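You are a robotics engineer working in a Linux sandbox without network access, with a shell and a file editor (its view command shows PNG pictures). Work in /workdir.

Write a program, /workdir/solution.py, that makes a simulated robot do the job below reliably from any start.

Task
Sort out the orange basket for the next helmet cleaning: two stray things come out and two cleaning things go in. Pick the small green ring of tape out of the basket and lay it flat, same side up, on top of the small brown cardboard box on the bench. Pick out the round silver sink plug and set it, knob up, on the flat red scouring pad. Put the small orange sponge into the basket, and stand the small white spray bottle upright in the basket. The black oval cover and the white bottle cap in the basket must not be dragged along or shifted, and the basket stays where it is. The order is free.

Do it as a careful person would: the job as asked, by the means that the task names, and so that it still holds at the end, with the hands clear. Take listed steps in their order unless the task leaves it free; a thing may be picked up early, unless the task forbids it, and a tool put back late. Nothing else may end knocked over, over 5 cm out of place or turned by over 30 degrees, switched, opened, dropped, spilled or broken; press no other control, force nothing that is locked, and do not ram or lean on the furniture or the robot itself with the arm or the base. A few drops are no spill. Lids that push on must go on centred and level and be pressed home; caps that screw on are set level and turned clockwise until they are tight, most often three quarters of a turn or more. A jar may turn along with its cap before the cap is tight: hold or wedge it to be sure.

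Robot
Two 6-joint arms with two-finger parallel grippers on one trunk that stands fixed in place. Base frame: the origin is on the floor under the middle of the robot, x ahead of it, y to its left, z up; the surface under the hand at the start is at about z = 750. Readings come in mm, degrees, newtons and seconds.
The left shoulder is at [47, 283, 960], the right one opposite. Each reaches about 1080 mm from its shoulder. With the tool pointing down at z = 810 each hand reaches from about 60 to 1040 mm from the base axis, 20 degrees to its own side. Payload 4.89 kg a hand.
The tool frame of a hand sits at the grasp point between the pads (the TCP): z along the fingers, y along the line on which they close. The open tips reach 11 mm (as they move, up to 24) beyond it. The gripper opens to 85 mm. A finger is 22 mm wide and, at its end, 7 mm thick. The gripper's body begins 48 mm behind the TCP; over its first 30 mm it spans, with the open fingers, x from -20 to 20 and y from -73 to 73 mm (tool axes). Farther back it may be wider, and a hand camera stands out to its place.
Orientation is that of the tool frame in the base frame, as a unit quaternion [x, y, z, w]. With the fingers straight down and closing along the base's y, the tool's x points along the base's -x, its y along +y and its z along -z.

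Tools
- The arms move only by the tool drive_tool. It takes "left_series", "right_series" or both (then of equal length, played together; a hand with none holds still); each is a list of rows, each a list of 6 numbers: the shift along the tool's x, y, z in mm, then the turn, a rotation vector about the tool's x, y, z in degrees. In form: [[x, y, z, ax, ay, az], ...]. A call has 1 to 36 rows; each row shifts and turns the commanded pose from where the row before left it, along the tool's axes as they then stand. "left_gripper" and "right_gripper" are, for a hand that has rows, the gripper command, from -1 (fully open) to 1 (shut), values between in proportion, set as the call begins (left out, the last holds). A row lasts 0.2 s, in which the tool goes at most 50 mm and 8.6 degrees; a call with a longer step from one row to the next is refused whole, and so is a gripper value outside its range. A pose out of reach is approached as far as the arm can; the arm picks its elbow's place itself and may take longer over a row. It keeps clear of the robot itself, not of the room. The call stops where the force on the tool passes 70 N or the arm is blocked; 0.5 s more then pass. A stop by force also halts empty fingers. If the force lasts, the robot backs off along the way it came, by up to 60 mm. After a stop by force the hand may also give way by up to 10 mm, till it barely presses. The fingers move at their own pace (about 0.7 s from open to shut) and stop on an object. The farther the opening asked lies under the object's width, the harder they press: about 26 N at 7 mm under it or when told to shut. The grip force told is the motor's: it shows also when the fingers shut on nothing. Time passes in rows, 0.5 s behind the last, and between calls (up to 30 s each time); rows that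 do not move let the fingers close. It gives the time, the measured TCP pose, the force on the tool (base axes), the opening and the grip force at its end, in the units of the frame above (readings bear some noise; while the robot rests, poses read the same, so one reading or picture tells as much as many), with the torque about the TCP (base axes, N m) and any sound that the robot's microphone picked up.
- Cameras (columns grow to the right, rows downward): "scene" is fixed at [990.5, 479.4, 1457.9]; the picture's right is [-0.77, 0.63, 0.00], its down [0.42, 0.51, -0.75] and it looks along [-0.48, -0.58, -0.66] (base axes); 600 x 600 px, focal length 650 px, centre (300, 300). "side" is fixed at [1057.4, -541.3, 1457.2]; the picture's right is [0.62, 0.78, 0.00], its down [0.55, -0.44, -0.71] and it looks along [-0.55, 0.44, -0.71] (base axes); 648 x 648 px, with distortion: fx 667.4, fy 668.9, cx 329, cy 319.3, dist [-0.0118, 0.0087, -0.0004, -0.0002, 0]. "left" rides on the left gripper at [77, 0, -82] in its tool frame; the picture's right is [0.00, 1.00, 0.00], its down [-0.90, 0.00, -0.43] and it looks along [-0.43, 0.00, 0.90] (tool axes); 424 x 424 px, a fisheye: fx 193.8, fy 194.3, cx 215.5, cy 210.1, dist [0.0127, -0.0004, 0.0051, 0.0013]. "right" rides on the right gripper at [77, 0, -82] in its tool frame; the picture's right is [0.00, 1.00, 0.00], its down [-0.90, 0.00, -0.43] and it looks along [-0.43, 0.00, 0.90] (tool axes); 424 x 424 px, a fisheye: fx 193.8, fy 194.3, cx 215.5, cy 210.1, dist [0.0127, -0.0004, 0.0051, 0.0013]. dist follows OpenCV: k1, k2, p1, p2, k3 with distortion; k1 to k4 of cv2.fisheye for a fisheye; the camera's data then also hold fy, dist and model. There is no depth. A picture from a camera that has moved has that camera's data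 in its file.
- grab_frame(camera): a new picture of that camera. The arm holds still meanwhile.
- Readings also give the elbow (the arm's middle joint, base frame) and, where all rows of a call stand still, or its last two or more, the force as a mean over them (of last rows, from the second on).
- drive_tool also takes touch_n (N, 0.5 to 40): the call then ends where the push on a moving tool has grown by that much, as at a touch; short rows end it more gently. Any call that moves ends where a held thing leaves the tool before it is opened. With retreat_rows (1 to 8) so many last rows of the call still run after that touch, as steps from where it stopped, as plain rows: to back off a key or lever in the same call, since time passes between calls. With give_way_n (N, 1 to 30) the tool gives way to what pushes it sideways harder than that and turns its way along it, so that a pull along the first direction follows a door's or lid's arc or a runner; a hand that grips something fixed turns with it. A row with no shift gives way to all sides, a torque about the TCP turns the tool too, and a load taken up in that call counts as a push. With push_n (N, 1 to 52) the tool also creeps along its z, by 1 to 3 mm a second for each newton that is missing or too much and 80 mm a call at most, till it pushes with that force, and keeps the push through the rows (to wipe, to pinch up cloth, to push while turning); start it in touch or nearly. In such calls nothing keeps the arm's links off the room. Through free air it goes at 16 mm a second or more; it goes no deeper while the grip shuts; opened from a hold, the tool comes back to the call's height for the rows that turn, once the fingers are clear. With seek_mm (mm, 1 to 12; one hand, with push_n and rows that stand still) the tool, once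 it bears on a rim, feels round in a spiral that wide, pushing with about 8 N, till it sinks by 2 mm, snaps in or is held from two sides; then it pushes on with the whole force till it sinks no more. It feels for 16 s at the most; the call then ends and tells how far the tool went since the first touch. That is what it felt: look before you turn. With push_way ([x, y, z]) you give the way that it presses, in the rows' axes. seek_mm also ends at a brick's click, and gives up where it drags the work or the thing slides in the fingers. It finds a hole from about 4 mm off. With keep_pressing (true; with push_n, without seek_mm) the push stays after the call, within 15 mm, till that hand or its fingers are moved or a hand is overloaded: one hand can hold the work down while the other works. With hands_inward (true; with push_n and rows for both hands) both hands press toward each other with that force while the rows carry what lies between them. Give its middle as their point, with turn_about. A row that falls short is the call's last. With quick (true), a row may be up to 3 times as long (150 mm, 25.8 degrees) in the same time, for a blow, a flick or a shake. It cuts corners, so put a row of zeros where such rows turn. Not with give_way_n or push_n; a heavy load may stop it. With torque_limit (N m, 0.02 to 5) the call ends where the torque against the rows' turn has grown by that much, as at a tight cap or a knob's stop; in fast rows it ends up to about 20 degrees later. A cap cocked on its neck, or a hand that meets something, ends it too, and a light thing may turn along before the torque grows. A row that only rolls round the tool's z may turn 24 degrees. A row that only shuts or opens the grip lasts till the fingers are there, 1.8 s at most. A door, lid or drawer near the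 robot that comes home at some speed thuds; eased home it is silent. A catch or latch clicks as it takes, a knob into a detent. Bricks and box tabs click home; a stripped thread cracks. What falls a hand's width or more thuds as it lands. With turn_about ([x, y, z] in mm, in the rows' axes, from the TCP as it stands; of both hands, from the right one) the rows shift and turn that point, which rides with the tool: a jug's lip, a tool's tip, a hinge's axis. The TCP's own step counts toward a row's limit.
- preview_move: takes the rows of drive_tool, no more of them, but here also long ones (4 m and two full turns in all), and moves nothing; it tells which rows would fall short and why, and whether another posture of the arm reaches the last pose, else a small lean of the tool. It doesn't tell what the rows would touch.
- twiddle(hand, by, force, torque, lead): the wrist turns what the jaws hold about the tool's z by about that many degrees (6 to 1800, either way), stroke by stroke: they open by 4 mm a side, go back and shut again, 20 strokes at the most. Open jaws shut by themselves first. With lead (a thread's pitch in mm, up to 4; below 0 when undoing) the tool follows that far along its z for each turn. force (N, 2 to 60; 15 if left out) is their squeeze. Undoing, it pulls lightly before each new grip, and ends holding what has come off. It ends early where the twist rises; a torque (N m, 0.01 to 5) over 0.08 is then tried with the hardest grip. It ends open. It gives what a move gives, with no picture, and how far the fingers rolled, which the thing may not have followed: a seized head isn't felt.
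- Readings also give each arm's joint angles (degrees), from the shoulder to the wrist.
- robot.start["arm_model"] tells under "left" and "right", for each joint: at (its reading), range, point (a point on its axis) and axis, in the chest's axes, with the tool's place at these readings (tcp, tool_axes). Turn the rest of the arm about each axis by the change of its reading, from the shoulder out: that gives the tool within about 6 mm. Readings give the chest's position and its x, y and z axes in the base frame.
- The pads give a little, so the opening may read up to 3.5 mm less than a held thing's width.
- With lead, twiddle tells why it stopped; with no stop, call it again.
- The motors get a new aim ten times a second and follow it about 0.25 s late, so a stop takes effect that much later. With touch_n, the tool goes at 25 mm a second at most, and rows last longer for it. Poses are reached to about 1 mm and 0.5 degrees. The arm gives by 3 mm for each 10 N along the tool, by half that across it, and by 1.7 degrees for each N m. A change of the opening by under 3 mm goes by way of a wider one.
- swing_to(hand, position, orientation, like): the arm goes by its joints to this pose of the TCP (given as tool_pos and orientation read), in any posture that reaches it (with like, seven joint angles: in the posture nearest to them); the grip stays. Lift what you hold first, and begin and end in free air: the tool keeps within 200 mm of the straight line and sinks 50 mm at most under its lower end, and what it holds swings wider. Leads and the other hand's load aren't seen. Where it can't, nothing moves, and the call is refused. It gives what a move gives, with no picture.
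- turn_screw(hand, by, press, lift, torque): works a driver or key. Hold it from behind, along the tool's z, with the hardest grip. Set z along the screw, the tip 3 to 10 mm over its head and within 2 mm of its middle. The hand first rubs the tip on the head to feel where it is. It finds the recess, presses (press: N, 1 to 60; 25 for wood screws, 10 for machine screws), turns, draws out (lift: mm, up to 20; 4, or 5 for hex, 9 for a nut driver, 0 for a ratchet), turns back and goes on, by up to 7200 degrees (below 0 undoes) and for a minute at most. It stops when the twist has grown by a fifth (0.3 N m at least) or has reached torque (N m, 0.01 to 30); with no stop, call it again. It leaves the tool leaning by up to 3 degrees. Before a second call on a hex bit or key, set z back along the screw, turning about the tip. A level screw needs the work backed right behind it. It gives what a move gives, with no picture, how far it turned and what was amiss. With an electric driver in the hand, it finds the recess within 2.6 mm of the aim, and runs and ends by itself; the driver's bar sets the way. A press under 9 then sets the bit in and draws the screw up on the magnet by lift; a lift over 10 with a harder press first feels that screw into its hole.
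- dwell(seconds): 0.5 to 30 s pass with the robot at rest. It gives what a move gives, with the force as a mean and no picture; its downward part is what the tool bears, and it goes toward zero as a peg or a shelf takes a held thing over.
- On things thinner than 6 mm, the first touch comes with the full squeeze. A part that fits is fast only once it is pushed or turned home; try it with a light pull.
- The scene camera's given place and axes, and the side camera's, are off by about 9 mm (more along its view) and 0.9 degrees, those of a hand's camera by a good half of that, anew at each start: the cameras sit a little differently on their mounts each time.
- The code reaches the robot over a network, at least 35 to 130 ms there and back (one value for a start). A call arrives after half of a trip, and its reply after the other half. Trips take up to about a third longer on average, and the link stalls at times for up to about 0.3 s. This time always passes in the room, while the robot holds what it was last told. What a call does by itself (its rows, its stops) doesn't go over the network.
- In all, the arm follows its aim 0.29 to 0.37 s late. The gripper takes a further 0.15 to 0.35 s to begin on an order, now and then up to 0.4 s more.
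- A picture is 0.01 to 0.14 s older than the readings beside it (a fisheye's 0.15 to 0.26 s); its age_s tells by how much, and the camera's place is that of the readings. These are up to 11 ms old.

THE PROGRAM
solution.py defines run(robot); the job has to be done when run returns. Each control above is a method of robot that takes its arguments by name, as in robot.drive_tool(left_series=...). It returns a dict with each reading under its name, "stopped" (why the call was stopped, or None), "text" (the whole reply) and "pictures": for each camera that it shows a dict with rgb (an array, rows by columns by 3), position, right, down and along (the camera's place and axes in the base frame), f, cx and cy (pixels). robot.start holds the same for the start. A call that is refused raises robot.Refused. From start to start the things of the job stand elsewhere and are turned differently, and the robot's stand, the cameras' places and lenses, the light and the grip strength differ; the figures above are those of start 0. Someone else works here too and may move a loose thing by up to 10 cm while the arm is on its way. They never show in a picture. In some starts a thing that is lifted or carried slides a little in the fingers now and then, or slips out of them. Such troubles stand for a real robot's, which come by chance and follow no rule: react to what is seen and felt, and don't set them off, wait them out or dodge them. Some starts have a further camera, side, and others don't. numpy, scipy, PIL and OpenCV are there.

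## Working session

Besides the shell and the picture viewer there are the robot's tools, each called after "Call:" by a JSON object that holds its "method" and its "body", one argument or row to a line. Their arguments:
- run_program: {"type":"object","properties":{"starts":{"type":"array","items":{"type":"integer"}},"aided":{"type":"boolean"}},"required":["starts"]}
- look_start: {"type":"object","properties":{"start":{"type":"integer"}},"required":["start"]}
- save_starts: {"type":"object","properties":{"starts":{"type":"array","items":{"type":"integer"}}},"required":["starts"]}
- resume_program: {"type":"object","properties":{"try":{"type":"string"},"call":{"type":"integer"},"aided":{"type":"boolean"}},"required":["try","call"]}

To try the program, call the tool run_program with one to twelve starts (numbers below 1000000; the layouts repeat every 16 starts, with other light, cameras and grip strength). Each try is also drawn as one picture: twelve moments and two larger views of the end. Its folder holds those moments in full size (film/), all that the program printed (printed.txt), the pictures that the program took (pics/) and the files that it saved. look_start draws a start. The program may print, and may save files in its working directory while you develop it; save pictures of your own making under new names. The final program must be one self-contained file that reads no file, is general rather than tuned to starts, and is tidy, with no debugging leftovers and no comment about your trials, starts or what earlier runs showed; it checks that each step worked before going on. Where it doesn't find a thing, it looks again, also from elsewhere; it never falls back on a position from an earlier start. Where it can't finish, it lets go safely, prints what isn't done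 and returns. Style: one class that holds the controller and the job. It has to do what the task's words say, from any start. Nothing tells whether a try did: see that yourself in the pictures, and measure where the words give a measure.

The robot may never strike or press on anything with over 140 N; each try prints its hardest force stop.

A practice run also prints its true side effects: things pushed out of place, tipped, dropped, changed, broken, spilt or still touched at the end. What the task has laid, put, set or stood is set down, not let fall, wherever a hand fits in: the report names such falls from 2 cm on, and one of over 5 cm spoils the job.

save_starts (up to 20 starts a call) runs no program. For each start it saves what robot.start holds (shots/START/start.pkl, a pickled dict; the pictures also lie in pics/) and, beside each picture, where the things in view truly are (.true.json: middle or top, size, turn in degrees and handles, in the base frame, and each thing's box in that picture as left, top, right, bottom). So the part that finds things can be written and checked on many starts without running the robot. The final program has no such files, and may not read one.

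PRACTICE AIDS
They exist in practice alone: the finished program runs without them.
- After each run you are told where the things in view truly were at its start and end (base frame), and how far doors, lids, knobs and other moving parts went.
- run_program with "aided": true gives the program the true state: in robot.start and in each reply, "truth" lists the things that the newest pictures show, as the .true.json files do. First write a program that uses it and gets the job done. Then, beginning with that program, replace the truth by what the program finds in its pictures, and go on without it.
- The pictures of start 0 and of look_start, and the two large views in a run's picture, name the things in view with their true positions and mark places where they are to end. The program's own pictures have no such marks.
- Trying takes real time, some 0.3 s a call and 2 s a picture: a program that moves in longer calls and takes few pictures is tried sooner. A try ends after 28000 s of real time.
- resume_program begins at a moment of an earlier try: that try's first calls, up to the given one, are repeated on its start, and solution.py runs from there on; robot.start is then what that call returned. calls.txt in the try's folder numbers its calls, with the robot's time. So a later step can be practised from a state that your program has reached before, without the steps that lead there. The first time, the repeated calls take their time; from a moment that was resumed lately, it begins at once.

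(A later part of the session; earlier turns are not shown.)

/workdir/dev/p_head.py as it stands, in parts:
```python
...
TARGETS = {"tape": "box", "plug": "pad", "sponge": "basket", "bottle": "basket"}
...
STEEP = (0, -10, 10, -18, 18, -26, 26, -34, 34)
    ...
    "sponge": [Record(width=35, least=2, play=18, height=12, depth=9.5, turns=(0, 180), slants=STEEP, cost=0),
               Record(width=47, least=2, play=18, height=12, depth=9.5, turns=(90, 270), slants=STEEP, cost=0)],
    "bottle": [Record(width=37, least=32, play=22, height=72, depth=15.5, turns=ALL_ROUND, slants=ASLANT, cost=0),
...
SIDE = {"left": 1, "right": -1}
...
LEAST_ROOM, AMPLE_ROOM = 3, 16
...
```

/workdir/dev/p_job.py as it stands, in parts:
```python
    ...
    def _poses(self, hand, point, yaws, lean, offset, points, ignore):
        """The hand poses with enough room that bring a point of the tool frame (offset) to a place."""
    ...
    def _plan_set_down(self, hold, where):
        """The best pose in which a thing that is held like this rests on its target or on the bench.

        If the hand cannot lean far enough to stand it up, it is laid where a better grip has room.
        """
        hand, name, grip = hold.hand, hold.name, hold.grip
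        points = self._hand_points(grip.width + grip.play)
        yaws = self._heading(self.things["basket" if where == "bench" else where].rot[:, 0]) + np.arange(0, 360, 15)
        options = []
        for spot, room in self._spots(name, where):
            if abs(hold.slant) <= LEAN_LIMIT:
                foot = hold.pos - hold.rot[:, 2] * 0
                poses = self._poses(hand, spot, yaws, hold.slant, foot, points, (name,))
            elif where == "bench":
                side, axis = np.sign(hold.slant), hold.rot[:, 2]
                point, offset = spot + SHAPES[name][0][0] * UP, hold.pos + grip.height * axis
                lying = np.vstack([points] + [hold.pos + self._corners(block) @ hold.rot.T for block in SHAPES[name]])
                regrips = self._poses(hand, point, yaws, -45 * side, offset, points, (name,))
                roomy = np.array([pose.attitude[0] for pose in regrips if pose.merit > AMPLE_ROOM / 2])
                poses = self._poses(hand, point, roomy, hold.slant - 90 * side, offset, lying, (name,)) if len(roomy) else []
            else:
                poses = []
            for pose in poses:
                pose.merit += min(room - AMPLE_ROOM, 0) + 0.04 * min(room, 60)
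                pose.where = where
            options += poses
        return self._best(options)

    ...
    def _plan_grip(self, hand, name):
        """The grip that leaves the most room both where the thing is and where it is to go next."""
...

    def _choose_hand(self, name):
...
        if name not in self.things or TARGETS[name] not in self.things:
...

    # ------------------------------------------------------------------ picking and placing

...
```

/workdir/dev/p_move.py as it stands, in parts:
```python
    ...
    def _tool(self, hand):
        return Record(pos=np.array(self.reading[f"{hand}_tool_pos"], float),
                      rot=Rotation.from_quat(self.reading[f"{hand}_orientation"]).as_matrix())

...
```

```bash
        """The hand with the best grip on a thing; in doubt the working one, or that on the thing's side."""
        if name not in self.things or TARGETS[name] not in self.things:
            return self.active or "left"
        plans = {hand: self._plan_grip(hand, name) for hand in SIDE}
        merits = {hand: plan.merit + 4 * (hand == self.active) for hand, plan in plans.items() if plan}
        return max(merits, key=merits.get, default="left" if self.things[name].pos[1] > 0 else "right")

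    # ------------------------------------------------------------------ picking and placing

    def _sink(self, hand, goal, needed, last):
        """Sink in stages to last mm over a goal, looking at each; False if a picture shows a change."""
        height = self._tool(hand).pos[2] - goal.pos[2]
        for stage in (stage for stage in STAGES if stage == last or last < stage < height - 25):
            if self._refresh(self._look(hand), needed):
                return False
            met = self._move(hand, goal.pos + stage * UP, 10 if stage else 4, touch=5)
            if met and self._tool(hand).pos[2] > goal.pos[2] + 8:
                raise RuntimeError(f"the {hand} hand met something on its way down")
            if met:
                self._move(hand, self._tool(hand).pos + 2.5 * UP)
        return not self._refresh(self._look(hand), needed)

    def _approach(self, hand, plan, needed, last):
        """Bring the hand to last mm over a planned pose, planning anew whenever something has moved."""
        for _ in range(5):
            goal = plan()
            if not goal:
                raise RuntimeError(f"there is no room for the {hand} hand")
            self._cruise(hand, goal.pos + STAGES[1] * UP, goal.attitude)
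            if not self.held:
                self._set_gap(hand, goal.hold.grip.width + goal.hold.grip.play)
            over = np.array([*goal.pos[:2], self._tool(hand).pos[2]])
            if np.linalg.norm(self._tool(hand).pos - over) > 2.5:
                self._move(hand, over)
            expected = self.things.get(needed)
            if self._sink(hand, goal, needed, last):
                return goal
            if expected:
                self._locate(hand, needed)
                # A thing that has not moved after all was only hard to make out from so close.
                if np.linalg.norm(self._middle(self.things[needed]) - self._middle(expected)) < 3:
                    needed = None
        raise RuntimeError("things keep moving")

    def _pick(self, hand, name):
        goal = self._approach(hand, lambda: self._plan_grip(hand, name), name, 0)
        hold = goal.hold
        self.placed.discard(name)
        self._set_gap(hand, 0)
        if not hold.least < self._gap(hand) < hold.grip.width + 4:
            self._set_gap(hand, hold.grip.width + hold.grip.play)
            raise RuntimeError(f"the fingers did not close on the {name}")
        tool = self._tool(hand)
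        hold.pos = (self.things.pop(name).pos - tool.pos) @ tool.rot * [1, 0, 1]
        self.held = hold
        self._rise(hand, tool.pos[2] + 25, 8)

    def _set_down(self):
        """Set the held thing on its target or, where that has no room for this grip, on the bench."""
        hold = self.held
        where = TARGETS[hold.name] if self._plan_set_down(hold, TARGETS[hold.name]) else "bench"
        goal = self._approach(hold.hand, lambda: self._plan_set_down(hold, where), where, STAGES[1])
        self._release(goal.pos - 25 * UP)
        if where != "bench":
            self.placed.add(hold.name)

    def _release(self, lowest):
        """Lower the held thing until it rests, no farther than to this place; then let go and back off."""
        hold, hand = self.held, self.held.hand
        if not self._move(hand, lowest, 2, touch=3):
            raise RuntimeError(f"the {hold.name} found nothing to rest on")
        tool = self._tool(hand)
        self.things[hold.name] = Record(name=hold.name, pos=tool.pos + tool.rot @ hold.pos, rot=tool.rot @ hold.rot)
        self.held = None
        self._set_gap(hand, hold.grip.width + hold.grip.play)
        self._rise(hand, tool.pos[2] + 30, 8)

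    def _let_go(self):
        """Put a held thing down on a free part of the bench or, failing that, on what is under it."""
        for free_place in (True, False):
            try:
                if self.held and free_place:
                    hold = self.held
                    goal = self._approach(hold.hand, lambda: self._plan_set_down(hold, "bench"), None, STAGES[1])
                    self._release(goal.pos - 25 * UP)
                elif self.held:
                    self._release([*self._tool(self.held.hand).pos[:2], BENCH_Z])
            except self.troubles as trouble:
                print(f"Trouble in letting go: {trouble}.")

    # ------------------------------------------------------------------ the job

    def _in_place(self, name):
        """Whether a thing, as last seen, rests upright where the job wants it."""
        if name not in self.things or TARGETS[name] not in self.things or self._tilt(self.things[name]) > 6:
            return False
        offset = self._local(TARGETS[name], self.things[name].pos)
        if TARGETS[name] == "basket":
            return self._outside(offset, *BASKET_FLOOR[:2], 10) < 0
        return np.linalg.norm(offset) < (7 if name == "tape" else 15)

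    def _transfer(self, name, attempts):
        """Bring one thing to its place; tell whether a picture has shown it there after it was set down."""
        for attempt in range(attempts + 1):
            try:
                if TARGETS[name] not in self.things:
                    self._locate(self._choose_hand(name), TARGETS[name])
                self._locate(self._choose_hand(name), name)
                if name in self.placed and self._in_place(name):
                    return True
                if attempt < attempts:
                    self._pick(self._choose_hand(name), name)
                    self._set_down()
            except self.troubles as trouble:
                print(f"Trouble with the {name}: {trouble}.")
                self._let_go()
                if self.held:
                    raise
        return False

    def run(self):
        done = {}
        try:
            self._survey()
            order = list(TARGETS)
            for name in order:
                self._transfer(name, 6)
            for name in reversed(order):
                done[name] = self._transfer(name, 3)
        except self.troubles as trouble:
            print(f"Giving up: {trouble}.")
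        try:
            if self.active:
                self._park()
        except self.troubles as trouble:
            print(f"The hand could not be parked: {trouble}.")
        for name, target in TARGETS.items():
            if not done.get(name):
                print(f"Not done: the {name} was not seen in its place ({target}).")


def run(robot):
    BasketSorter(robot).run()
E
cat > dev/wrap.py <<'E'


# ---- development wrapper
import pickle as _pk, time as _time, traceback as _tb, copy as _cp
_NM={'insulating tape':'tape','plug':'plug','yellow oil bottle cap':'cap','spare pivot cover':'cover','pivot kit box':'box','scouring pad':'pad','orange applicator sponge':'sponge','small white spray bottle':'bottle','orange basket':'basket'}
_MID={'tape':9.5,'plug':13.5,'sponge':12,'bottle':66}
class Dev(BasketSorter):
    def __init__(s, robot):
        s.f=open('dev.txt','w'); s.views=[]; s.truth={}; s.n=0; s.now={}; s.raw=robot
        g=robot.grab_frame
        class R:
            start=robot.start; Refused=robot.Refused
            def drive_tool(_,**k):
                s.n+=1; r=robot.drive_tool(**k); h='left' if 'left_series' in k else 'right'
                s.log('  drive',h[0],len(k[h+'_series']),{a:round(b,2) for a,b in k.items() if 'series' not in a},r[h+'_tool_pos'],'gap',r[h+'_finger_gap'],r[h+'_grip_force'],'F',r[h+'_contact_force'],(r['stopped'] or '')[:70],*[l for l in r['text'].split('\n') if 'sound' in l or 'heard' in l])
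                return r
            def grab_frame(_,**k):
                s.n+=1; r=g(**k); s.now={_NM[t['name']]:t for t in r.get('truth',[]) if t['name'] in _NM}
                for n,t in s.now.items():
                    o=s.truth.get(n)
                    if s.held and s.held.name==n:
                        T=s._tool(s.held.hand); d=t['centre']-T.pos-T.rot@(s.held.pos+s.held.rot[:,2]*_MID.get(n,5))
                        if np.linalg.norm(d)>3 or (t.get('tilt') or 0)>2: s.log('TRUTH slid',n,np.round(d,1),'tilt',t.get('tilt'))
                        s.truth.pop(n,None); continue
                    if o and np.linalg.norm(np.subtract(o['centre'],t['centre']))>1.8: s.log('TRUTH moved',n,o['centre'],'->',t['centre'],'tilt',t.get('tilt'))
                    s.truth[n]=t
                return r
        super().__init__(R())
    def log(s,*a): print(s.n,s.reading['clock'] if hasattr(s,'reading') else 0,*a,file=s.f,flush=True)
    def err(s,t):
        if t is None: return None
        return (np.round(t.pos,1).tolist(),round(s._heading(t.rot[:,0])),'tilt',round(s._tilt(t)),'err',np.round((t.pos+t.rot[:,2]*_MID.get(t.name,0))[:2]-s.truth[t.name]['centre'][:2],1).tolist() if t.name in s.truth else '')
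    def _look(s,hand):
        v=super()._look(hand)
        s.views.append(dict(n=s.n,hand=hand,picture=v.picture,tool=s._tool(hand),gap=s._gap(hand),truth=s.now,things=_cp.deepcopy(s.things),held=_cp.deepcopy(s.held),mount=_cp.deepcopy(s.mount),grey=_cp.deepcopy(s.grey),helmet=s.helmet))
        s.log('look',len(s.views)-1,hand,np.round(v.picture['position'])); return v
    def _detect(s,name,views,*a,**k):
        t=super()._detect(name,views,*a,**k); s.log('detect',name,s.err(t),t and round(s._agreement(t,views),2)); return t
    def _refresh(s,v,needed=None):
        r=super()._refresh(v,needed)
        if r: s.log('CHANGED',needed)
        return r
    def _detect_helmet(s,v):
        h=super()._detect_helmet(v); s.log('helmet',h); return h
    def _calibrate(s,h): super()._calibrate(h); s.log('mount',h,np.round(s.mount[h],1))
    def _approach(s,hand,plan,*a):
        def p():
            t0=_time.process_time(); g=plan()
            s.log('PLAN',hand,a[0],g and (np.round(g.pos,1).tolist(),np.round(g.attitude).tolist(),round(float(g.merit),1),getattr(g,'where',None) or (g.hold.grip.width,g.hold.slant)),round(_time.process_time()-t0,1)); return g
        return super()._approach(hand,p,*a)
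    def _let_go(s): s.log('TROUBLE',repr(__import__('sys').exc_info()[1])); super()._let_go()
    def _transfer(s,*a):
        s.log('TRANSFER',a); r=super()._transfer(*a); s.log('DONE',a,r); return r
def run(robot):
    d=(globals().get('Test') or Dev)(robot)
    try: d.run()
    except Exception: print(_tb.format_exc()[-900:])
    _pk.dump(d.views,open('views.pkl','wb'))
E
cat > dev/build.sh <<'E'
#!/bin/sh
cd /workdir/dev; cat p_head.py p_geom.py p_see.py p_move.py p_job.py > core.py
if [ "$1" = final ]; then cp core.py ../solution.py; else cat core.py wrap.py $1 > ../solution.py; fi
python3 -m py_compile ../solution.py; rm -rf ../__pycache__
E
python3 - <<'E'
p='/workdir/dev/mock.py'; s=open(p).read()
a=s.index('                for n,G in GRIPS.items():'); b=s.index('            m.gap[h]=g')
s=s[:a]+'''                for n in GRIPS:
                  for G in GRIPS[n]:
                    t=W.things[n]
                    if np.linalg.norm(t.pos+t.rot[:,2]*G.height-T.pos-T.rot[:,2]*14)<14 and (n!='sponge' or (abs(t.rot[:,0]@T.rot[:,1])>.7)==(G.width>40)):
                        g=G.width-1; m.held=(n,(t.pos-T.pos)@T.rot,T.rot.T@t.rot,h)
'''+s[b:]
s=s.replace("if not W._arm(h,T.pos,T.rot)[1]:","if not W._arm(h,T.pos,T.rot).reached:")
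s=s.replace("np.linalg.norm((W.things[n].pos-T.pos)[:2])<25]","np.linalg.norm((W._middle(W.things[n])-T.pos)[:2])<25 or m.held and m.held[0]==n]")
s=s.replace("m.minroom=min(m.minroom,room)","m.minroom=min(m.minroom,(room,m.calls))").replace("m.minroom=99","m.minroom=(99,0)").replace("round(m.minroom,1)","np.round(m.minroom,1)")
a=s.index('    def drop(m):'); b=s.index('    def dwell')
s=s[:a]+'''    def drop(m):
        W=m.W; t=W.things[m.held[0]]; m.held=None; z=W._support(t.name,W._middle(t)[:2])
        if W._tilt(t)<20: W.things[t.name]=W._thing(t.name,[*t.pos[:2],z],W._heading(t.rot[:,0]))
        else: W.things[t.name]=W._thing(t.name,[*t.pos[:2],z+18.5],W._heading(t.rot[:,2]),90)
'''+s[b:]
s=s.replace("if touch_n and t.pos[2]<W._support(t.name,t.pos[:2])-.5:","if touch_n and t.pos[2]-SHAPES[t.name][0][0]*np.sin(np.radians(W._tilt(t)))<W._support(t.name,t.pos[:2])-.5:")
s=s.replace("centre=t.pos.round(1).tolist()","centre=(t.pos+t.rot[:,2]*_MID.get(n,0)).round(1).tolist()")
open(p,'w').write(s)
E
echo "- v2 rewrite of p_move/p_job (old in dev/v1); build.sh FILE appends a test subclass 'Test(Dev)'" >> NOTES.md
dev/build.sh; cd dev; python3 mock.py 0 8; grep -E "PLAN|TROUBLE|CHANGED|DONE" /tmp/mock/dev.txt | cut -c1-200
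```

```text
0 {'tape': True, 'plug': True, 'sponge': True, 'bottle': True} minroom [ 0.6 25. ] calls 88 t 16
8 {'tape': True, 'plug': True, 'sponge': True, 'bottle': True} minroom [ 0.5 25. ] calls 90 t 17
24 14.0 PLAN right tape ([606.9, 24.0, 774.9], [-110.0, 0.0], 12.6, (62, 0)) 0.1
35 21.0 PLAN right box ([758.8, -304.0, 810.9], [-149.0, 0.0], 10.5, 'box') 0.0
46 29.0 DONE ('tape', 6) True
48 30.0 PLAN right plug ([690.4, 94.8, 787.3], [50.0, -18.0], 11.9, (21, -18)) 0.1
59 37.0 PLAN right pad ([572.4, -370.5, 792.3], [46.0, -18.0], 16.6, 'pad') 0.0
70 45.0 DONE ('plug', 6) True
72 46.0 PLAN right sponge ([519.8, 249.8, 774.0], [79.0, 0.0], 15.6, (47, 0)) 0.1
83 53.0 PLAN right basket ([607.0, 23.9, 778.0], [187.0, 0.0], 13.9, 'basket') 0.0
96 62.0 DONE ('sponge', 6) True
101 65.0 PLAN left bottle ([665.7, 387.8, 832.1], [-2.0, -32.0], 13.6, (37, -32)) 0.1
112 72.0 PLAN left basket ([688.9, 79.4, 836.1], [37.0, -32.0], 14.9, 'basket') 0.0
127 82.0 DONE ('bottle', 6) True
131 84.0 DONE ('bottle', 3) True
134 86.0 DONE ('sponge', 3) True
136 87.0 DONE ('plug', 3) True
139 89.0 DONE ('tape', 3) True
```

```bash
cd /workdir; python3 - <<'E'
p='/workdir/dev/p_job.py'; s=open(p).read()
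s=s.replace('''                foot = hold.pos - hold.rot[:, 2] * 0
                poses = self._poses(hand, spot, yaws, hold.slant, foot, points, (name,))
''','''                poses = self._poses(hand, spot, yaws, hold.slant, hold.pos, points, (name,))
''')
a=s.index('    def _choose_hand'); b=s.index('    # ------------------------------------------------------------------ picking')
s=s[:a]+'''    def _choose_hand(self, name):
        """The hand on the side where the work is, unless the other has a clearly better grip."""
        known = [self.things[each] for each in (name, TARGETS[name]) if each in self.things]
        near, far = sorted(SIDE, key=lambda hand: -SIDE[hand] * sum(thing.pos[1] for thing in known))
        if len(known) < 2:
            return near
        plan = self._plan_grip(near, name)
        if plan and plan.merit > AMPLE_ROOM / 2:
            return near
        other = self._plan_grip(far, name)
        return far if other and (not plan or other.merit > plan.merit + 3) else near

'''+s[b:]
s=s.replace('''        tool = self._tool(hand)
        hold.pos = (self.things.pop(name).pos - tool.pos) @ tool.rot * [1, 0, 1]
''','''        tool, thing = self._tool(hand), self.things.pop(name)
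        hold.pos, hold.rot = (thing.pos - tool.pos) @ tool.rot * [1, 0, 1], tool.rot.T @ thing.rot
''')
open(p,'w').write(s)
p='/workdir/dev/p_head.py'; s=open(p).read()
s=s.replace("turns=(90, 270), slants=STEEP, cost=0)","turns=(90, 270), slants=STEEP, cost=1)")
open(p,'w').write(s)
E
dev/build.sh; cd dev; python3 mock.py 1 2 3 12 13
```

```text
OUT OF REACH right [ 781.  -37. 1068.]
OUT OF REACH right [ 785.  -35. 1064.]
OUT OF REACH right [ 790.  -32. 1056.]
OUT OF REACH right [ 795.  -29. 1047.]
OUT OF REACH right [ 801.  -26. 1038.]
OUT OF REACH right [ 807.  -23. 1028.]
OUT OF REACH right [ 813.  -20. 1018.]
OUT OF REACH right [ 819.  -17. 1008.]
OUT OF REACH right [825. -14. 998.]
OUT OF REACH right [831. -10. 988.]
OUT OF REACH right [837.  -7. 979.]
OUT OF REACH right [842.  -5. 970.]
OUT OF REACH right [847.  -2. 962.]
1 {'tape': True, 'plug': True, 'sponge': True, 'bottle': True} minroom [ 0.6 25. ] calls 90 t 16
2 {'tape': True, 'plug': True, 'sponge': True, 'bottle': True} minroom [ 0.6 25. ] calls 90 t 16
3 {'tape': True, 'plug': True, 'sponge': True, 'bottle': True} minroom [ 0.5 25. ] calls 92 t 16
12 {'tape': True, 'plug': True, 'sponge': True, 'bottle': True} minroom [ 0.5 26. ] calls 96 t 17
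13 {'tape': True, 'plug': True, 'sponge': True, 'bottle': True} minroom [ 0.5 26. ] calls 91 t 15
```

Call:
{"method": "run_program", "body": {
  "starts": [2,4,6,9,10,11,12,13],
  "aided": true
}}

```text
start 2: the program ran to its end; ended at 319 s after 141 calls; force stops 0; side effects: none; picture: runs/007_start2/film.png
truly, at the start (base frame, mm): insulating tape middle [551.0, 101.0, 763.0], turned -180.0 degrees; pivot kit box middle [531.0, -197.0, 770.0], turned 61.0 degrees; plug middle [436.0, 92.0, 767.0], turned -180.0 degrees; scouring pad middle [471.0, -418.0, 754.0], turned -128.0 degrees; orange applicator sponge middle [470.0, 250.0, 762.0]; basket top [521.0, 101.0, 754.0], turned -90.0 degrees; small white spray bottle middle [585.0, 263.0, 816.0], turned -180.0 degrees; spare pivot cover middle [619.0, 101.0, 758.0], turned -89.0 degrees; yellow oil bottle cap middle [495.0, 86.0, 763.0], turned -180.0 degrees; spray button middle [585.0, 263.0, 894.0], slid to -0.0 (shut 0.0, open 5.0); grey helmet middle [788.0, 378.0, 879.0], turned 0.0 degrees; grey helmet visor middle [788.0, 293.0, 860.0], turned to -0.0 degrees (shut 0.0, open 75.0); paper cup middle [814.0, -77.0, 778.0], turned -90.0 degrees; yellow polishing cloth middle [849.0, -217.0, 754.0], its own corners [[768.0, -175.0, 753.0], [797.0, -179.0, 753.0], [928.0, -214.0, 757.0], [905.0, -163.0, 758.0]], 59% lying open; white helmet visor middle [946.0, -86.0, 850.0], turned to -0.0 degrees (shut 0.0, open 75.0); orange basket middle [521.0, 101.0, 815.0], turned -90.0 degrees
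truly, at the end (base frame, mm): insulating tape middle [529.0, -197.0, 799.0], turned 115.0 degrees; pivot kit box middle [531.0, -197.0, 770.0], turned 61.0 degrees; plug middle [471.0, -419.0, 772.0], turned -86.0 degrees; scouring pad middle [471.0, -418.0, 754.0], turned -128.0 degrees; orange applicator sponge middle [552.0, 100.0, 766.0]; basket top [521.0, 101.0, 754.0], turned -90.0 degrees; small white spray bottle middle [478.0, 137.0, 820.0], turned 2.0 degrees; spare pivot cover middle [619.0, 101.0, 758.0], turned -89.0 degrees; yellow oil bottle cap middle [495.0, 86.0, 763.0], turned -180.0 degrees
truly, parts that move: spray button slides from 0 (shut) to 5 (open) mm: -0 at the start, -0 to -0 on the way, -0 at the end; grey helmet visor turns from 0 (shut) to 75 (open) degrees: -0 at the start, -0 to -0 on the way, -0 at the end; white helmet visor turns from 0 (shut) to 75 (open) degrees: -0 at the start, -0 to -0 on the way, -0 at the end; grey helmet right vent slider slides from 0 (shut) to 9 (open) mm: -0 at the start, -0 to -0 on the way, -0 at the end; black and yellow helmet visor turns from 0 (shut) to 75 (open) degrees: -0 at the start, -0 to -0 on the way, -0 at the end; red helmet visor turns from 0 (shut) to 75 (open) degrees: 39.6 at the start, 39.6 to 39.6 on the way, 39.6 at the end

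start 4: the program ran to its end; ended at 333 s after 148 calls; force stops 0; side effects: none; picture: runs/007_start4/film.png
truly, at the start (base frame, mm): insulating tape middle [513.0, 44.0, 763.0], turned 87.0 degrees; pivot kit box middle [767.0, -356.0, 770.0], turned -111.0 degrees; plug middle [511.0, 159.0, 767.0], turned 87.0 degrees; scouring pad middle [569.0, -411.0, 755.0], turned -178.0 degrees; orange applicator sponge middle [520.0, 300.0, 762.0]; basket top [515.0, 74.0, 754.0], turned 177.0 degrees; small white spray bottle middle [753.0, 94.0, 816.0], turned 88.0 degrees; spare pivot cover middle [510.0, -24.0, 758.0], turned 178.0 degrees; yellow oil bottle cap middle [501.0, 101.0, 763.0], turned 87.0 degrees; spray button middle [753.0, 94.0, 894.0], slid to -0.0 (shut 0.0, open 5.0); grey helmet visor middle [838.0, 343.0, 860.0], turned to -0.0 degrees (shut 0.0, open 75.0); grey helmet middle [838.0, 429.0, 879.0], turned 0.0 degrees; orange basket middle [515.0, 74.0, 815.0], turned 177.0 degrees; grey helmet right vent slider middle [784.0, 531.0, 957.0], slid to -0.0 (shut 0.0, open 9.0); chin strap ring middle [901.0, 295.0, 755.0], turned -90.0 degrees; grey helmet left vent slider middle [892.0, 531.0, 957.0], slid to -0.0 (shut 0.0, open 9.0)
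truly, at the end (base frame, mm): insulating tape middle [767.0, -354.0, 799.0], turned 118.0 degrees; pivot kit box middle [767.0, -356.0, 770.0], turned -111.0 degrees; plug middle [570.0, -411.0, 772.0], turned 79.0 degrees; scouring pad middle [569.0, -411.0, 754.0], turned -178.0 degrees; orange applicator sponge middle [512.0, 45.0, 766.0]; basket top [515.0, 74.0, 754.0], turned 177.0 degrees; small white spray bottle middle [522.0, 149.0, 820.0], turned -140.0 degrees; spare pivot cover middle [510.0, -24.0, 758.0], turned 178.0 degrees; yellow oil bottle cap middle [502.0, 101.0, 763.0], turned 87.0 degrees
truly, parts that move: spray button slides from 0 (shut) to 5 (open) mm: -0 at the start, -0 to -0 on the way, -0 at the end; grey helmet visor turns from 0 (shut) to 75 (open) degrees: -0 at the start, -0 to -0 on the way, -0 at the end; grey helmet right vent slider slides from 0 (shut) to 9 (open) mm: -0 at the start, -0 to -0 on the way, -0 at the end; grey helmet left vent slider slides from 0 (shut) to 9 (open) mm: -0 at the start, -0 to -0 on the way, -0 at the end; white helmet visor turns from 0 (shut) to 75 (open) degrees: -0 at the start, -0 to -0 on the way, -0 at the end; white helmet left vent slider slides from 0 (shut) to 9 (open) mm: -0 at the start, -0 to -0 on the way, -0 at the end; black and yellow helmet visor turns from 0 (shut) to 75 (open) degrees: -0 at the start, -0 to -0 on the way, -0 at the end; white helmet right vent slider slides from 0 (shut) to 9 (open) mm: -0 at the start, -0 to -0 on the way, -0 at the end

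start 6: the program ran to its end; ended at 534 s after 253 calls; force stops 0; side effects: none; picture: runs/007_start6/film.png
truly, at the start (base frame, mm): insulating tape middle [524.0, -118.0, 763.0], turned 23.0 degrees; pivot kit box middle [692.0, -355.0, 770.0], turned 165.0 degrees; plug middle [627.0, -65.0, 767.0], turned 23.0 degrees; scouring pad middle [554.0, -405.0, 755.0], turned 100.0 degrees; orange applicator sponge middle [470.0, 250.0, 762.0]; basket top [552.0, -106.0, 754.0], turned 113.0 degrees; small white spray bottle middle [704.0, 93.0, 816.0], turned -144.0 degrees; spare pivot cover middle [462.0, -144.0, 758.0], turned 114.0 degrees; yellow oil bottle cap middle [570.0, -82.0, 763.0], turned 23.0 degrees; spray button middle [704.0, 93.0, 894.0], slid to -0.0 (shut 0.0, open 5.0); grey buffing cloth middle [867.0, -404.0, 759.0], its own corners [[820.0, -288.0, 758.0], [898.0, -506.0, 767.0], [830.0, -482.0, 761.0], [911.0, -271.0, 774.0]], 50% lying open; grey helmet visor middle [788.0, 293.0, 860.0], turned to -0.0 degrees (shut 0.0, open 75.0); orange basket middle [552.0, -106.0, 815.0], turned 113.0 degrees; yellow polishing cloth middle [849.0, -217.0, 754.0], its own corners [[768.0, -175.0, 753.0], [797.0, -179.0, 753.0], [928.0, -214.0, 757.0], [905.0, -163.0, 758.0]], 59% lying open; grey helmet middle [788.0, 379.0, 879.0], turned 0.0 degrees; grey helmet right vent slider middle [734.0, 481.0, 957.0], slid to -0.0 (shut 0.0, open 9.0)
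truly, at the end (base frame, mm): insulating tape middle [693.0, -357.0, 799.0], turned 33.0 degrees; pivot kit box middle [692.0, -355.0, 770.0], turned 165.0 degrees; plug middle [553.0, -405.0, 772.0], turned 26.0 degrees; scouring pad middle [554.0, -405.0, 754.0], turned 100.0 degrees; orange applicator sponge middle [524.0, -118.0, 766.0]; basket top [552.0, -106.0, 754.0], turned 113.0 degrees; small white spray bottle middle [625.0, -77.0, 820.0], turned -115.0 degrees; spare pivot cover middle [462.0, -144.0, 758.0], turned 114.0 degrees; yellow oil bottle cap middle [570.0, -82.0, 763.0], turned 23.0 degrees
truly, parts that move: spray button slides from 0 (shut) to 5 (open) mm: -0 at the start, -0 to -0 on the way, -0 at the end; grey helmet visor turns from 0 (shut) to 75 (open) degrees: -0 at the start, -0 to -0 on the way, -0 at the end; grey helmet right vent slider slides from 0 (shut) to 9 (open) mm: -0 at the start, -0 to -0 on the way, -0 at the end; red helmet visor turns from 0 (shut) to 75 (open) degrees: 39.6 at the start, 39.6 to 39.6 on the way, 39.6 at the end; white helmet visor turns from 0 (shut) to 75 (open) degrees: -0 at the start, -0 to -0 on the way, -0 at the end; black and yellow helmet visor turns from 0 (shut) to 75 (open) degrees: -0 at the start, -0 to -0 on the way, -0 at the end; white helmet left vent slider slides from 0 (shut) to 9 (open) mm: -0 at the start, -0 to -0 on the way, -0 at the end
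Trouble with the bottle: the bottle slipped out of the fingers.

start 9: the program ran to its end; ended at 349 s after 147 calls; force stops 0; side effects: none; picture: runs/007_start9/film.png
truly, at the start (base frame, mm): insulating tape middle [527.0, -110.0, 763.0], turned -85.0 degrees; pivot kit box middle [753.0, -207.0, 770.0], turned -114.0 degrees; plug middle [546.0, -224.0, 767.0], turned -85.0 degrees; scouring pad middle [562.0, -429.0, 755.0], turned 168.0 degrees; orange applicator sponge middle [520.0, 250.0, 762.0]; basket top [530.0, -140.0, 754.0], turned 5.0 degrees; small white spray bottle middle [559.0, 149.0, 816.0], turned 52.0 degrees; spare pivot cover middle [522.0, -42.0, 758.0], turned 6.0 degrees; yellow oil bottle cap middle [547.0, -165.0, 763.0], turned -85.0 degrees; spray button middle [559.0, 149.0, 894.0], slid to -0.0 (shut 0.0, open 5.0); orange basket middle [530.0, -140.0, 815.0], turned 5.0 degrees; grey helmet visor middle [838.0, 293.0, 860.0], turned to -0.0 degrees (shut 0.0, open 75.0); grey buffing cloth middle [917.0, -404.0, 759.0], its own corners [[870.0, -288.0, 758.0], [948.0, -506.0, 767.0], [880.0, -482.0, 761.0], [961.0, -271.0, 774.0]], 50% lying open
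truly, at the end (base frame, mm): insulating tape middle [753.0, -208.0, 799.0], turned 122.0 degrees; pivot kit box middle [753.0, -207.0, 770.0], turned -115.0 degrees; plug middle [561.0, -430.0, 772.0], turned -76.0 degrees; scouring pad middle [562.0, -429.0, 754.0], turned 168.0 degrees; orange applicator sponge middle [528.0, -104.0, 766.0]; basket top [530.0, -140.0, 754.0], turned 5.0 degrees; small white spray bottle middle [530.0, -217.0, 820.0], turned -12.0 degrees; spare pivot cover middle [522.0, -42.0, 758.0], turned 5.0 degrees; yellow oil bottle cap middle [547.0, -165.0, 763.0], turned -85.0 degrees; spray button middle [530.0, -217.0, 898.0], slid to -0.0 (shut 0.0, open 5.0)
truly, parts that move: spray button slides from 0 (shut) to 5 (open) mm: -0 at the start, -0 to -0 on the way, -0 at the end; grey helmet visor turns from 0 (shut) to 75 (open) degrees: -0 at the start, -0 to -0 on the way, -0 at the end; grey helmet right vent slider slides from 0 (shut) to 9 (open) mm: -0 at the start, -0 to -0 on the way, -0 at the end; white helmet visor turns from 0 (shut) to 75 (open) degrees: -0 at the start, -0 to -0 on the way, -0 at the end; black and yellow helmet visor turns from 0 (shut) to 75 (open) degrees: -0 at the start, -0 to -0 on the way, -0 at the end; white helmet left vent slider slides from 0 (shut) to 9 (open) mm: -0 at the start, -0 to -0 on the way, -0 at the end

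start 10: the program ran to its end; ended at 326 s after 143 calls; force stops 0; side effects: none; picture: runs/007_start10/film.png
truly, at the start (base frame, mm): insulating tape middle [615.0, -37.0, 763.0], turned -17.0 degrees; pivot kit box middle [719.0, -455.0, 770.0], turned 174.0 degrees; plug middle [728.0, -63.0, 767.0], turned -17.0 degrees; scouring pad middle [558.0, -484.0, 755.0], turned 152.0 degrees; orange applicator sponge middle [570.0, 200.0, 762.0]; basket top [644.0, -46.0, 754.0], turned 73.0 degrees; small white spray bottle middle [545.0, 299.0, 816.0], turned -55.0 degrees; spare pivot cover middle [550.0, -17.0, 758.0], turned 74.0 degrees; yellow oil bottle cap middle [673.0, -39.0, 763.0], turned -17.0 degrees; spray button middle [545.0, 299.0, 894.0], slid to -0.0 (shut 0.0, open 5.0); grey helmet visor middle [888.0, 243.0, 860.0], turned to -0.0 degrees (shut 0.0, open 75.0); grey helmet middle [888.0, 329.0, 879.0], turned 0.0 degrees; orange basket middle [644.0, -46.0, 815.0], turned 73.0 degrees; grey buffing cloth middle [967.0, -454.0, 759.0], its own corners [[920.0, -338.0, 758.0], [998.0, -556.0, 767.0], [930.0, -532.0, 761.0], [1011.0, -321.0, 774.0]], 50% lying open; chin strap ring middle [951.0, 195.0, 755.0], turned -90.0 degrees; yellow polishing cloth middle [949.0, -267.0, 754.0], its own corners [[868.0, -225.0, 753.0], [897.0, -229.0, 753.0], [1028.0, -264.0, 757.0], [1005.0, -213.0, 758.0]], 59% lying open
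truly, at the end (base frame, mm): insulating tape middle [720.0, -456.0, 799.0], turned 44.0 degrees; pivot kit box middle [719.0, -455.0, 770.0], turned 174.0 degrees; plug middle [559.0, -486.0, 772.0], turned -17.0 degrees; scouring pad middle [558.0, -484.0, 754.0], turned 152.0 degrees; orange applicator sponge middle [611.0, -36.0, 766.0]; basket top [644.0, -46.0, 754.0], turned 73.0 degrees; small white spray bottle middle [716.0, -73.0, 820.0], turned -63.0 degrees; spare pivot cover middle [550.0, -17.0, 758.0], turned 74.0 degrees; yellow oil bottle cap middle [673.0, -39.0, 763.0], turned -17.0 degrees
truly, parts that move: spray button slides from 0 (shut) to 5 (open) mm: -0 at the start, -0 to -0 on the way, -0 at the end; grey helmet visor turns from 0 (shut) to 75 (open) degrees: -0 at the start, -0 to -0 on the way, -0 at the end; grey helmet right vent slider slides from 0 (shut) to 9 (open) mm: -0 at the start, -0 to -0 on the way, -0 at the end; white helmet visor turns from 0 (shut) to 75 (open) degrees: -0 at the start, -0 to -0 on the way, -0 at the end; black and yellow helmet visor turns from 0 (shut) to 75 (open) degrees: -0 at the start, -0 to -0 on the way, -0 at the end

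start 11: the program ran to its end; ended at 353 s after 159 calls; force stops 0; side effects: none; picture: runs/007_start11/film.png
truly, at the start (base frame, mm): insulating tape middle [595.0, -125.0, 763.0], turned 168.0 degrees; pivot kit box middle [646.0, -440.0, 770.0], turned -80.0 degrees; plug middle [481.0, -110.0, 767.0], turned 168.0 degrees; scouring pad middle [445.0, -372.0, 754.0], turned 105.0 degrees; orange applicator sponge middle [520.0, 250.0, 762.0]; basket top [566.0, -119.0, 754.0], turned -102.0 degrees; small white spray bottle middle [497.0, 350.0, 816.0], turned 32.0 degrees; spare pivot cover middle [662.0, -139.0, 758.0], turned -101.0 degrees; yellow oil bottle cap middle [537.0, -129.0, 763.0], turned 168.0 degrees; spray button middle [497.0, 350.0, 894.0], slid to -0.0 (shut 0.0, open 5.0); grey helmet visor middle [838.0, 293.0, 860.0], turned to -0.0 degrees (shut 0.0, open 75.0); orange basket middle [566.0, -119.0, 815.0], turned -102.0 degrees; grey helmet middle [838.0, 378.0, 879.0], turned 0.0 degrees; grey helmet right vent slider middle [784.0, 481.0, 957.0], slid to -0.0 (shut 0.0, open 9.0); chin strap ring middle [901.0, 245.0, 755.0], turned -90.0 degrees; paper cup middle [864.0, -77.0, 778.0], turned -90.0 degrees
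truly, at the end (base frame, mm): insulating tape middle [648.0, -441.0, 799.0], turned 150.0 degrees; pivot kit box middle [646.0, -440.0, 770.0], turned -80.0 degrees; plug middle [445.0, -371.0, 772.0], turned 76.0 degrees; scouring pad middle [445.0, -372.0, 754.0], turned 105.0 degrees; orange applicator sponge middle [597.0, -125.0, 766.0]; basket top [566.0, -120.0, 754.0], turned -102.0 degrees; small white spray bottle middle [529.0, -75.0, 820.0], turned 25.0 degrees; spare pivot cover middle [662.0, -140.0, 758.0], turned -101.0 degrees; yellow oil bottle cap middle [537.0, -129.0, 763.0], turned 168.0 degrees
truly, parts that move: spray button slides from 0 (shut) to 5 (open) mm: -0 at the start, -0 to -0 on the way, -0 at the end; grey helmet visor turns from 0 (shut) to 75 (open) degrees: -0 at the start, -0 to -0 on the way, -0 at the end; grey helmet right vent slider slides from 0 (shut) to 9 (open) mm: -0 at the start, -0 to -0 on the way, -0 at the end; white helmet visor turns from 0 (shut) to 75 (open) degrees: -0 at the start, -0 to -0 on the way, -0 at the end; black and yellow helmet visor turns from 0 (shut) to 75 (open) degrees: -0 at the start, -0 to -0 on the way, -0 at the end

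start 12: the program ran to its end; ended at 332 s after 146 calls; force stops 0; side effects: none; picture: runs/007_start12/film.png
truly, at the start (base frame, mm): insulating tape middle [534.0, -191.0, 763.0], turned 37.0 degrees; pivot kit box middle [714.0, -403.0, 770.0], turned 117.0 degrees; plug middle [621.0, -115.0, 767.0], turned 37.0 degrees; scouring pad middle [511.0, -412.0, 755.0], turned -3.0 degrees; orange applicator sponge middle [470.0, 250.0, 762.0]; basket top [558.0, -173.0, 754.0], turned 127.0 degrees; small white spray bottle middle [594.0, 424.0, 816.0], turned 130.0 degrees; spare pivot cover middle [480.0, -232.0, 758.0], turned 128.0 degrees; yellow oil bottle cap middle [570.0, -146.0, 763.0], turned 37.0 degrees; grey helmet visor middle [788.0, 293.0, 860.0], turned to -0.0 degrees (shut 0.0, open 75.0); spray button middle [594.0, 424.0, 894.0], slid to -0.0 (shut 0.0, open 5.0); grey helmet middle [788.0, 378.0, 879.0], turned 0.0 degrees; grey helmet right vent slider middle [734.0, 481.0, 957.0], slid to -0.0 (shut 0.0, open 9.0); grey buffing cloth middle [867.0, -404.0, 759.0], its own corners [[820.0, -288.0, 758.0], [898.0, -506.0, 767.0], [829.0, -482.0, 761.0], [911.0, -271.0, 774.0]], 50% lying open; orange basket middle [558.0, -173.0, 815.0], turned 127.0 degrees; yellow polishing cloth middle [849.0, -217.0, 754.0], its own corners [[768.0, -175.0, 753.0], [797.0, -179.0, 753.0], [928.0, -214.0, 757.0], [905.0, -163.0, 758.0]], 59% lying open
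truly, at the end (base frame, mm): insulating tape middle [713.0, -403.0, 799.0], turned -13.0 degrees; pivot kit box middle [714.0, -403.0, 770.0], turned 117.0 degrees; plug middle [511.0, -411.0, 772.0], turned 44.0 degrees; scouring pad middle [511.0, -412.0, 754.0], turned -3.0 degrees; orange applicator sponge middle [529.0, -197.0, 766.0]; basket top [556.0, -171.0, 754.0], turned 127.0 degrees; small white spray bottle middle [618.0, -115.0, 820.0], turned -179.0 degrees; spare pivot cover middle [478.0, -231.0, 758.0], turned 128.0 degrees; yellow oil bottle cap middle [568.0, -144.0, 763.0], turned 37.0 degrees; grey helmet right vent slider middle [734.0, 481.0, 957.0], slid to -0.0 (shut 0.0, open 9.0)
truly, parts that move: grey helmet visor turns from 0 (shut) to 75 (open) degrees: -0 at the start, -0 to -0 on the way, -0 at the end; spray button slides from 0 (shut) to 5 (open) mm: -0 at the start, -0 to -0 on the way, -0 at the end; grey helmet right vent slider slides from 0 (shut) to 9 (open) mm: -0 at the start, -0 to -0 on the way, -0 at the end; grey helmet left vent slider slides from 0 (shut) to 9 (open) mm: -0 at the start, -0 to -0 on the way, -0 at the end; red helmet visor turns from 0 (shut) to 75 (open) degrees: 39.6 at the start, 39.6 to 39.6 on the way, 39.6 at the end; white helmet visor turns from 0 (shut) to 75 (open) degrees: -0 at the start, -0 to -0 on the way, -0 at the end; black and yellow helmet visor turns from 0 (shut) to 75 (open) degrees: -0 at the start, -0 to -0 on the way, -0 at the end; white helmet left vent slider slides from 0 (shut) to 9 (open) mm: -0 at the start, -0 to -0 on the way, -0 at the end

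start 13: the program ran to its end; ended at 314 s after 145 calls; force stops 0; side effects: none; picture: runs/007_start13/film.png
truly, at the start (base frame, mm): insulating tape middle [512.0, -186.0, 763.0], turned 2.0 degrees; pivot kit box middle [767.0, -338.0, 770.0], turned -164.0 degrees; plug middle [627.0, -174.0, 767.0], turned 2.0 degrees; scouring pad middle [537.0, -413.0, 755.0], turned -31.0 degrees; orange applicator sponge middle [520.0, 250.0, 762.0]; basket top [542.0, -185.0, 754.0], turned 92.0 degrees; small white spray bottle middle [745.0, 12.0, 816.0], turned -74.0 degrees; spare pivot cover middle [444.0, -188.0, 758.0], turned 93.0 degrees; yellow oil bottle cap middle [567.0, -169.0, 763.0], turned 2.0 degrees; spray button middle [745.0, 12.0, 894.0], slid to -0.0 (shut 0.0, open 5.0); orange basket middle [542.0, -185.0, 815.0], turned 92.0 degrees; grey helmet visor middle [838.0, 293.0, 860.0], turned to -0.0 degrees (shut 0.0, open 75.0); grey buffing cloth middle [917.0, -404.0, 759.0], its own corners [[870.0, -288.0, 758.0], [948.0, -506.0, 767.0], [879.0, -482.0, 761.0], [961.0, -271.0, 774.0]], 50% lying open; paper cup middle [864.0, -77.0, 778.0], turned -90.0 degrees; grey helmet middle [838.0, 378.0, 879.0], turned 0.0 degrees; grey helmet right vent slider middle [784.0, 481.0, 957.0], slid to -0.0 (shut 0.0, open 9.0)
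truly, at the end (base frame, mm): insulating tape middle [768.0, -336.0, 799.0], turned 72.0 degrees; pivot kit box middle [767.0, -338.0, 770.0], turned -164.0 degrees; plug middle [539.0, -413.0, 772.0], turned -3.0 degrees; scouring pad middle [537.0, -413.0, 754.0], turned -31.0 degrees; orange applicator sponge middle [512.0, -187.0, 766.0]; basket top [542.0, -184.0, 754.0], turned 92.0 degrees; small white spray bottle middle [618.0, -185.0, 820.0], turned -89.0 degrees; spare pivot cover middle [444.0, -188.0, 758.0], turned 93.0 degrees; yellow oil bottle cap middle [567.0, -169.0, 763.0], turned 2.0 degrees
truly, parts that move: spray button slides from 0 (shut) to 5 (open) mm: -0 at the start, -0 to -0 on the way, -0 at the end; grey helmet visor turns from 0 (shut) to 75 (open) degrees: -0 at the start, -0 to -0 on the way, -0 at the end; grey helmet right vent slider slides from 0 (shut) to 9 (open) mm: -0 at the start, -0 to -0 on the way, -0 at the end; white helmet visor turns from 0 (shut) to 75 (open) degrees: -0 at the start, -0 to -0 on the way, -0 at the end; white helmet left vent slider slides from 0 (shut) to 9 (open) mm: -0 at the start, -0 to -0 on the way, -0 at the end; black and yellow helmet visor turns from 0 (shut) to 75 (open) degrees: -0 at the start, -0 to -0 on the way, -0 at the end
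```

```bash
cd /workdir; ls; ls dev runs; wc -l dev/p_*.py
```

```text
dev
out
pics
runs
shots
solution.py
start0
dev:
base.py
build.sh
cam.py
col.py
core.py
g.py
mock.py
mont.py
p_geom.py
p_head.py
p_job.py
p_move.py
p_see.py
sv.py
t1.py
t2.py
t3.py
th.py
tp.py
truth.py
v1
wrap.py

runs:
002_start9
003_start1
003_start12
003_start2
003_start8
004_start0
005_start0
006_start1
006_start2
006_start3
006_start4
006_start5
006_start6
006_start7
006_start8
007_start10
007_start11
007_start12
007_start13
007_start2
007_start4
007_start6
007_start9
  131 dev/p_geom.py
   99 dev/p_head.py
  252 dev/p_job.py
  256 dev/p_move.py
  284 dev/p_see.py
 1022 total
```

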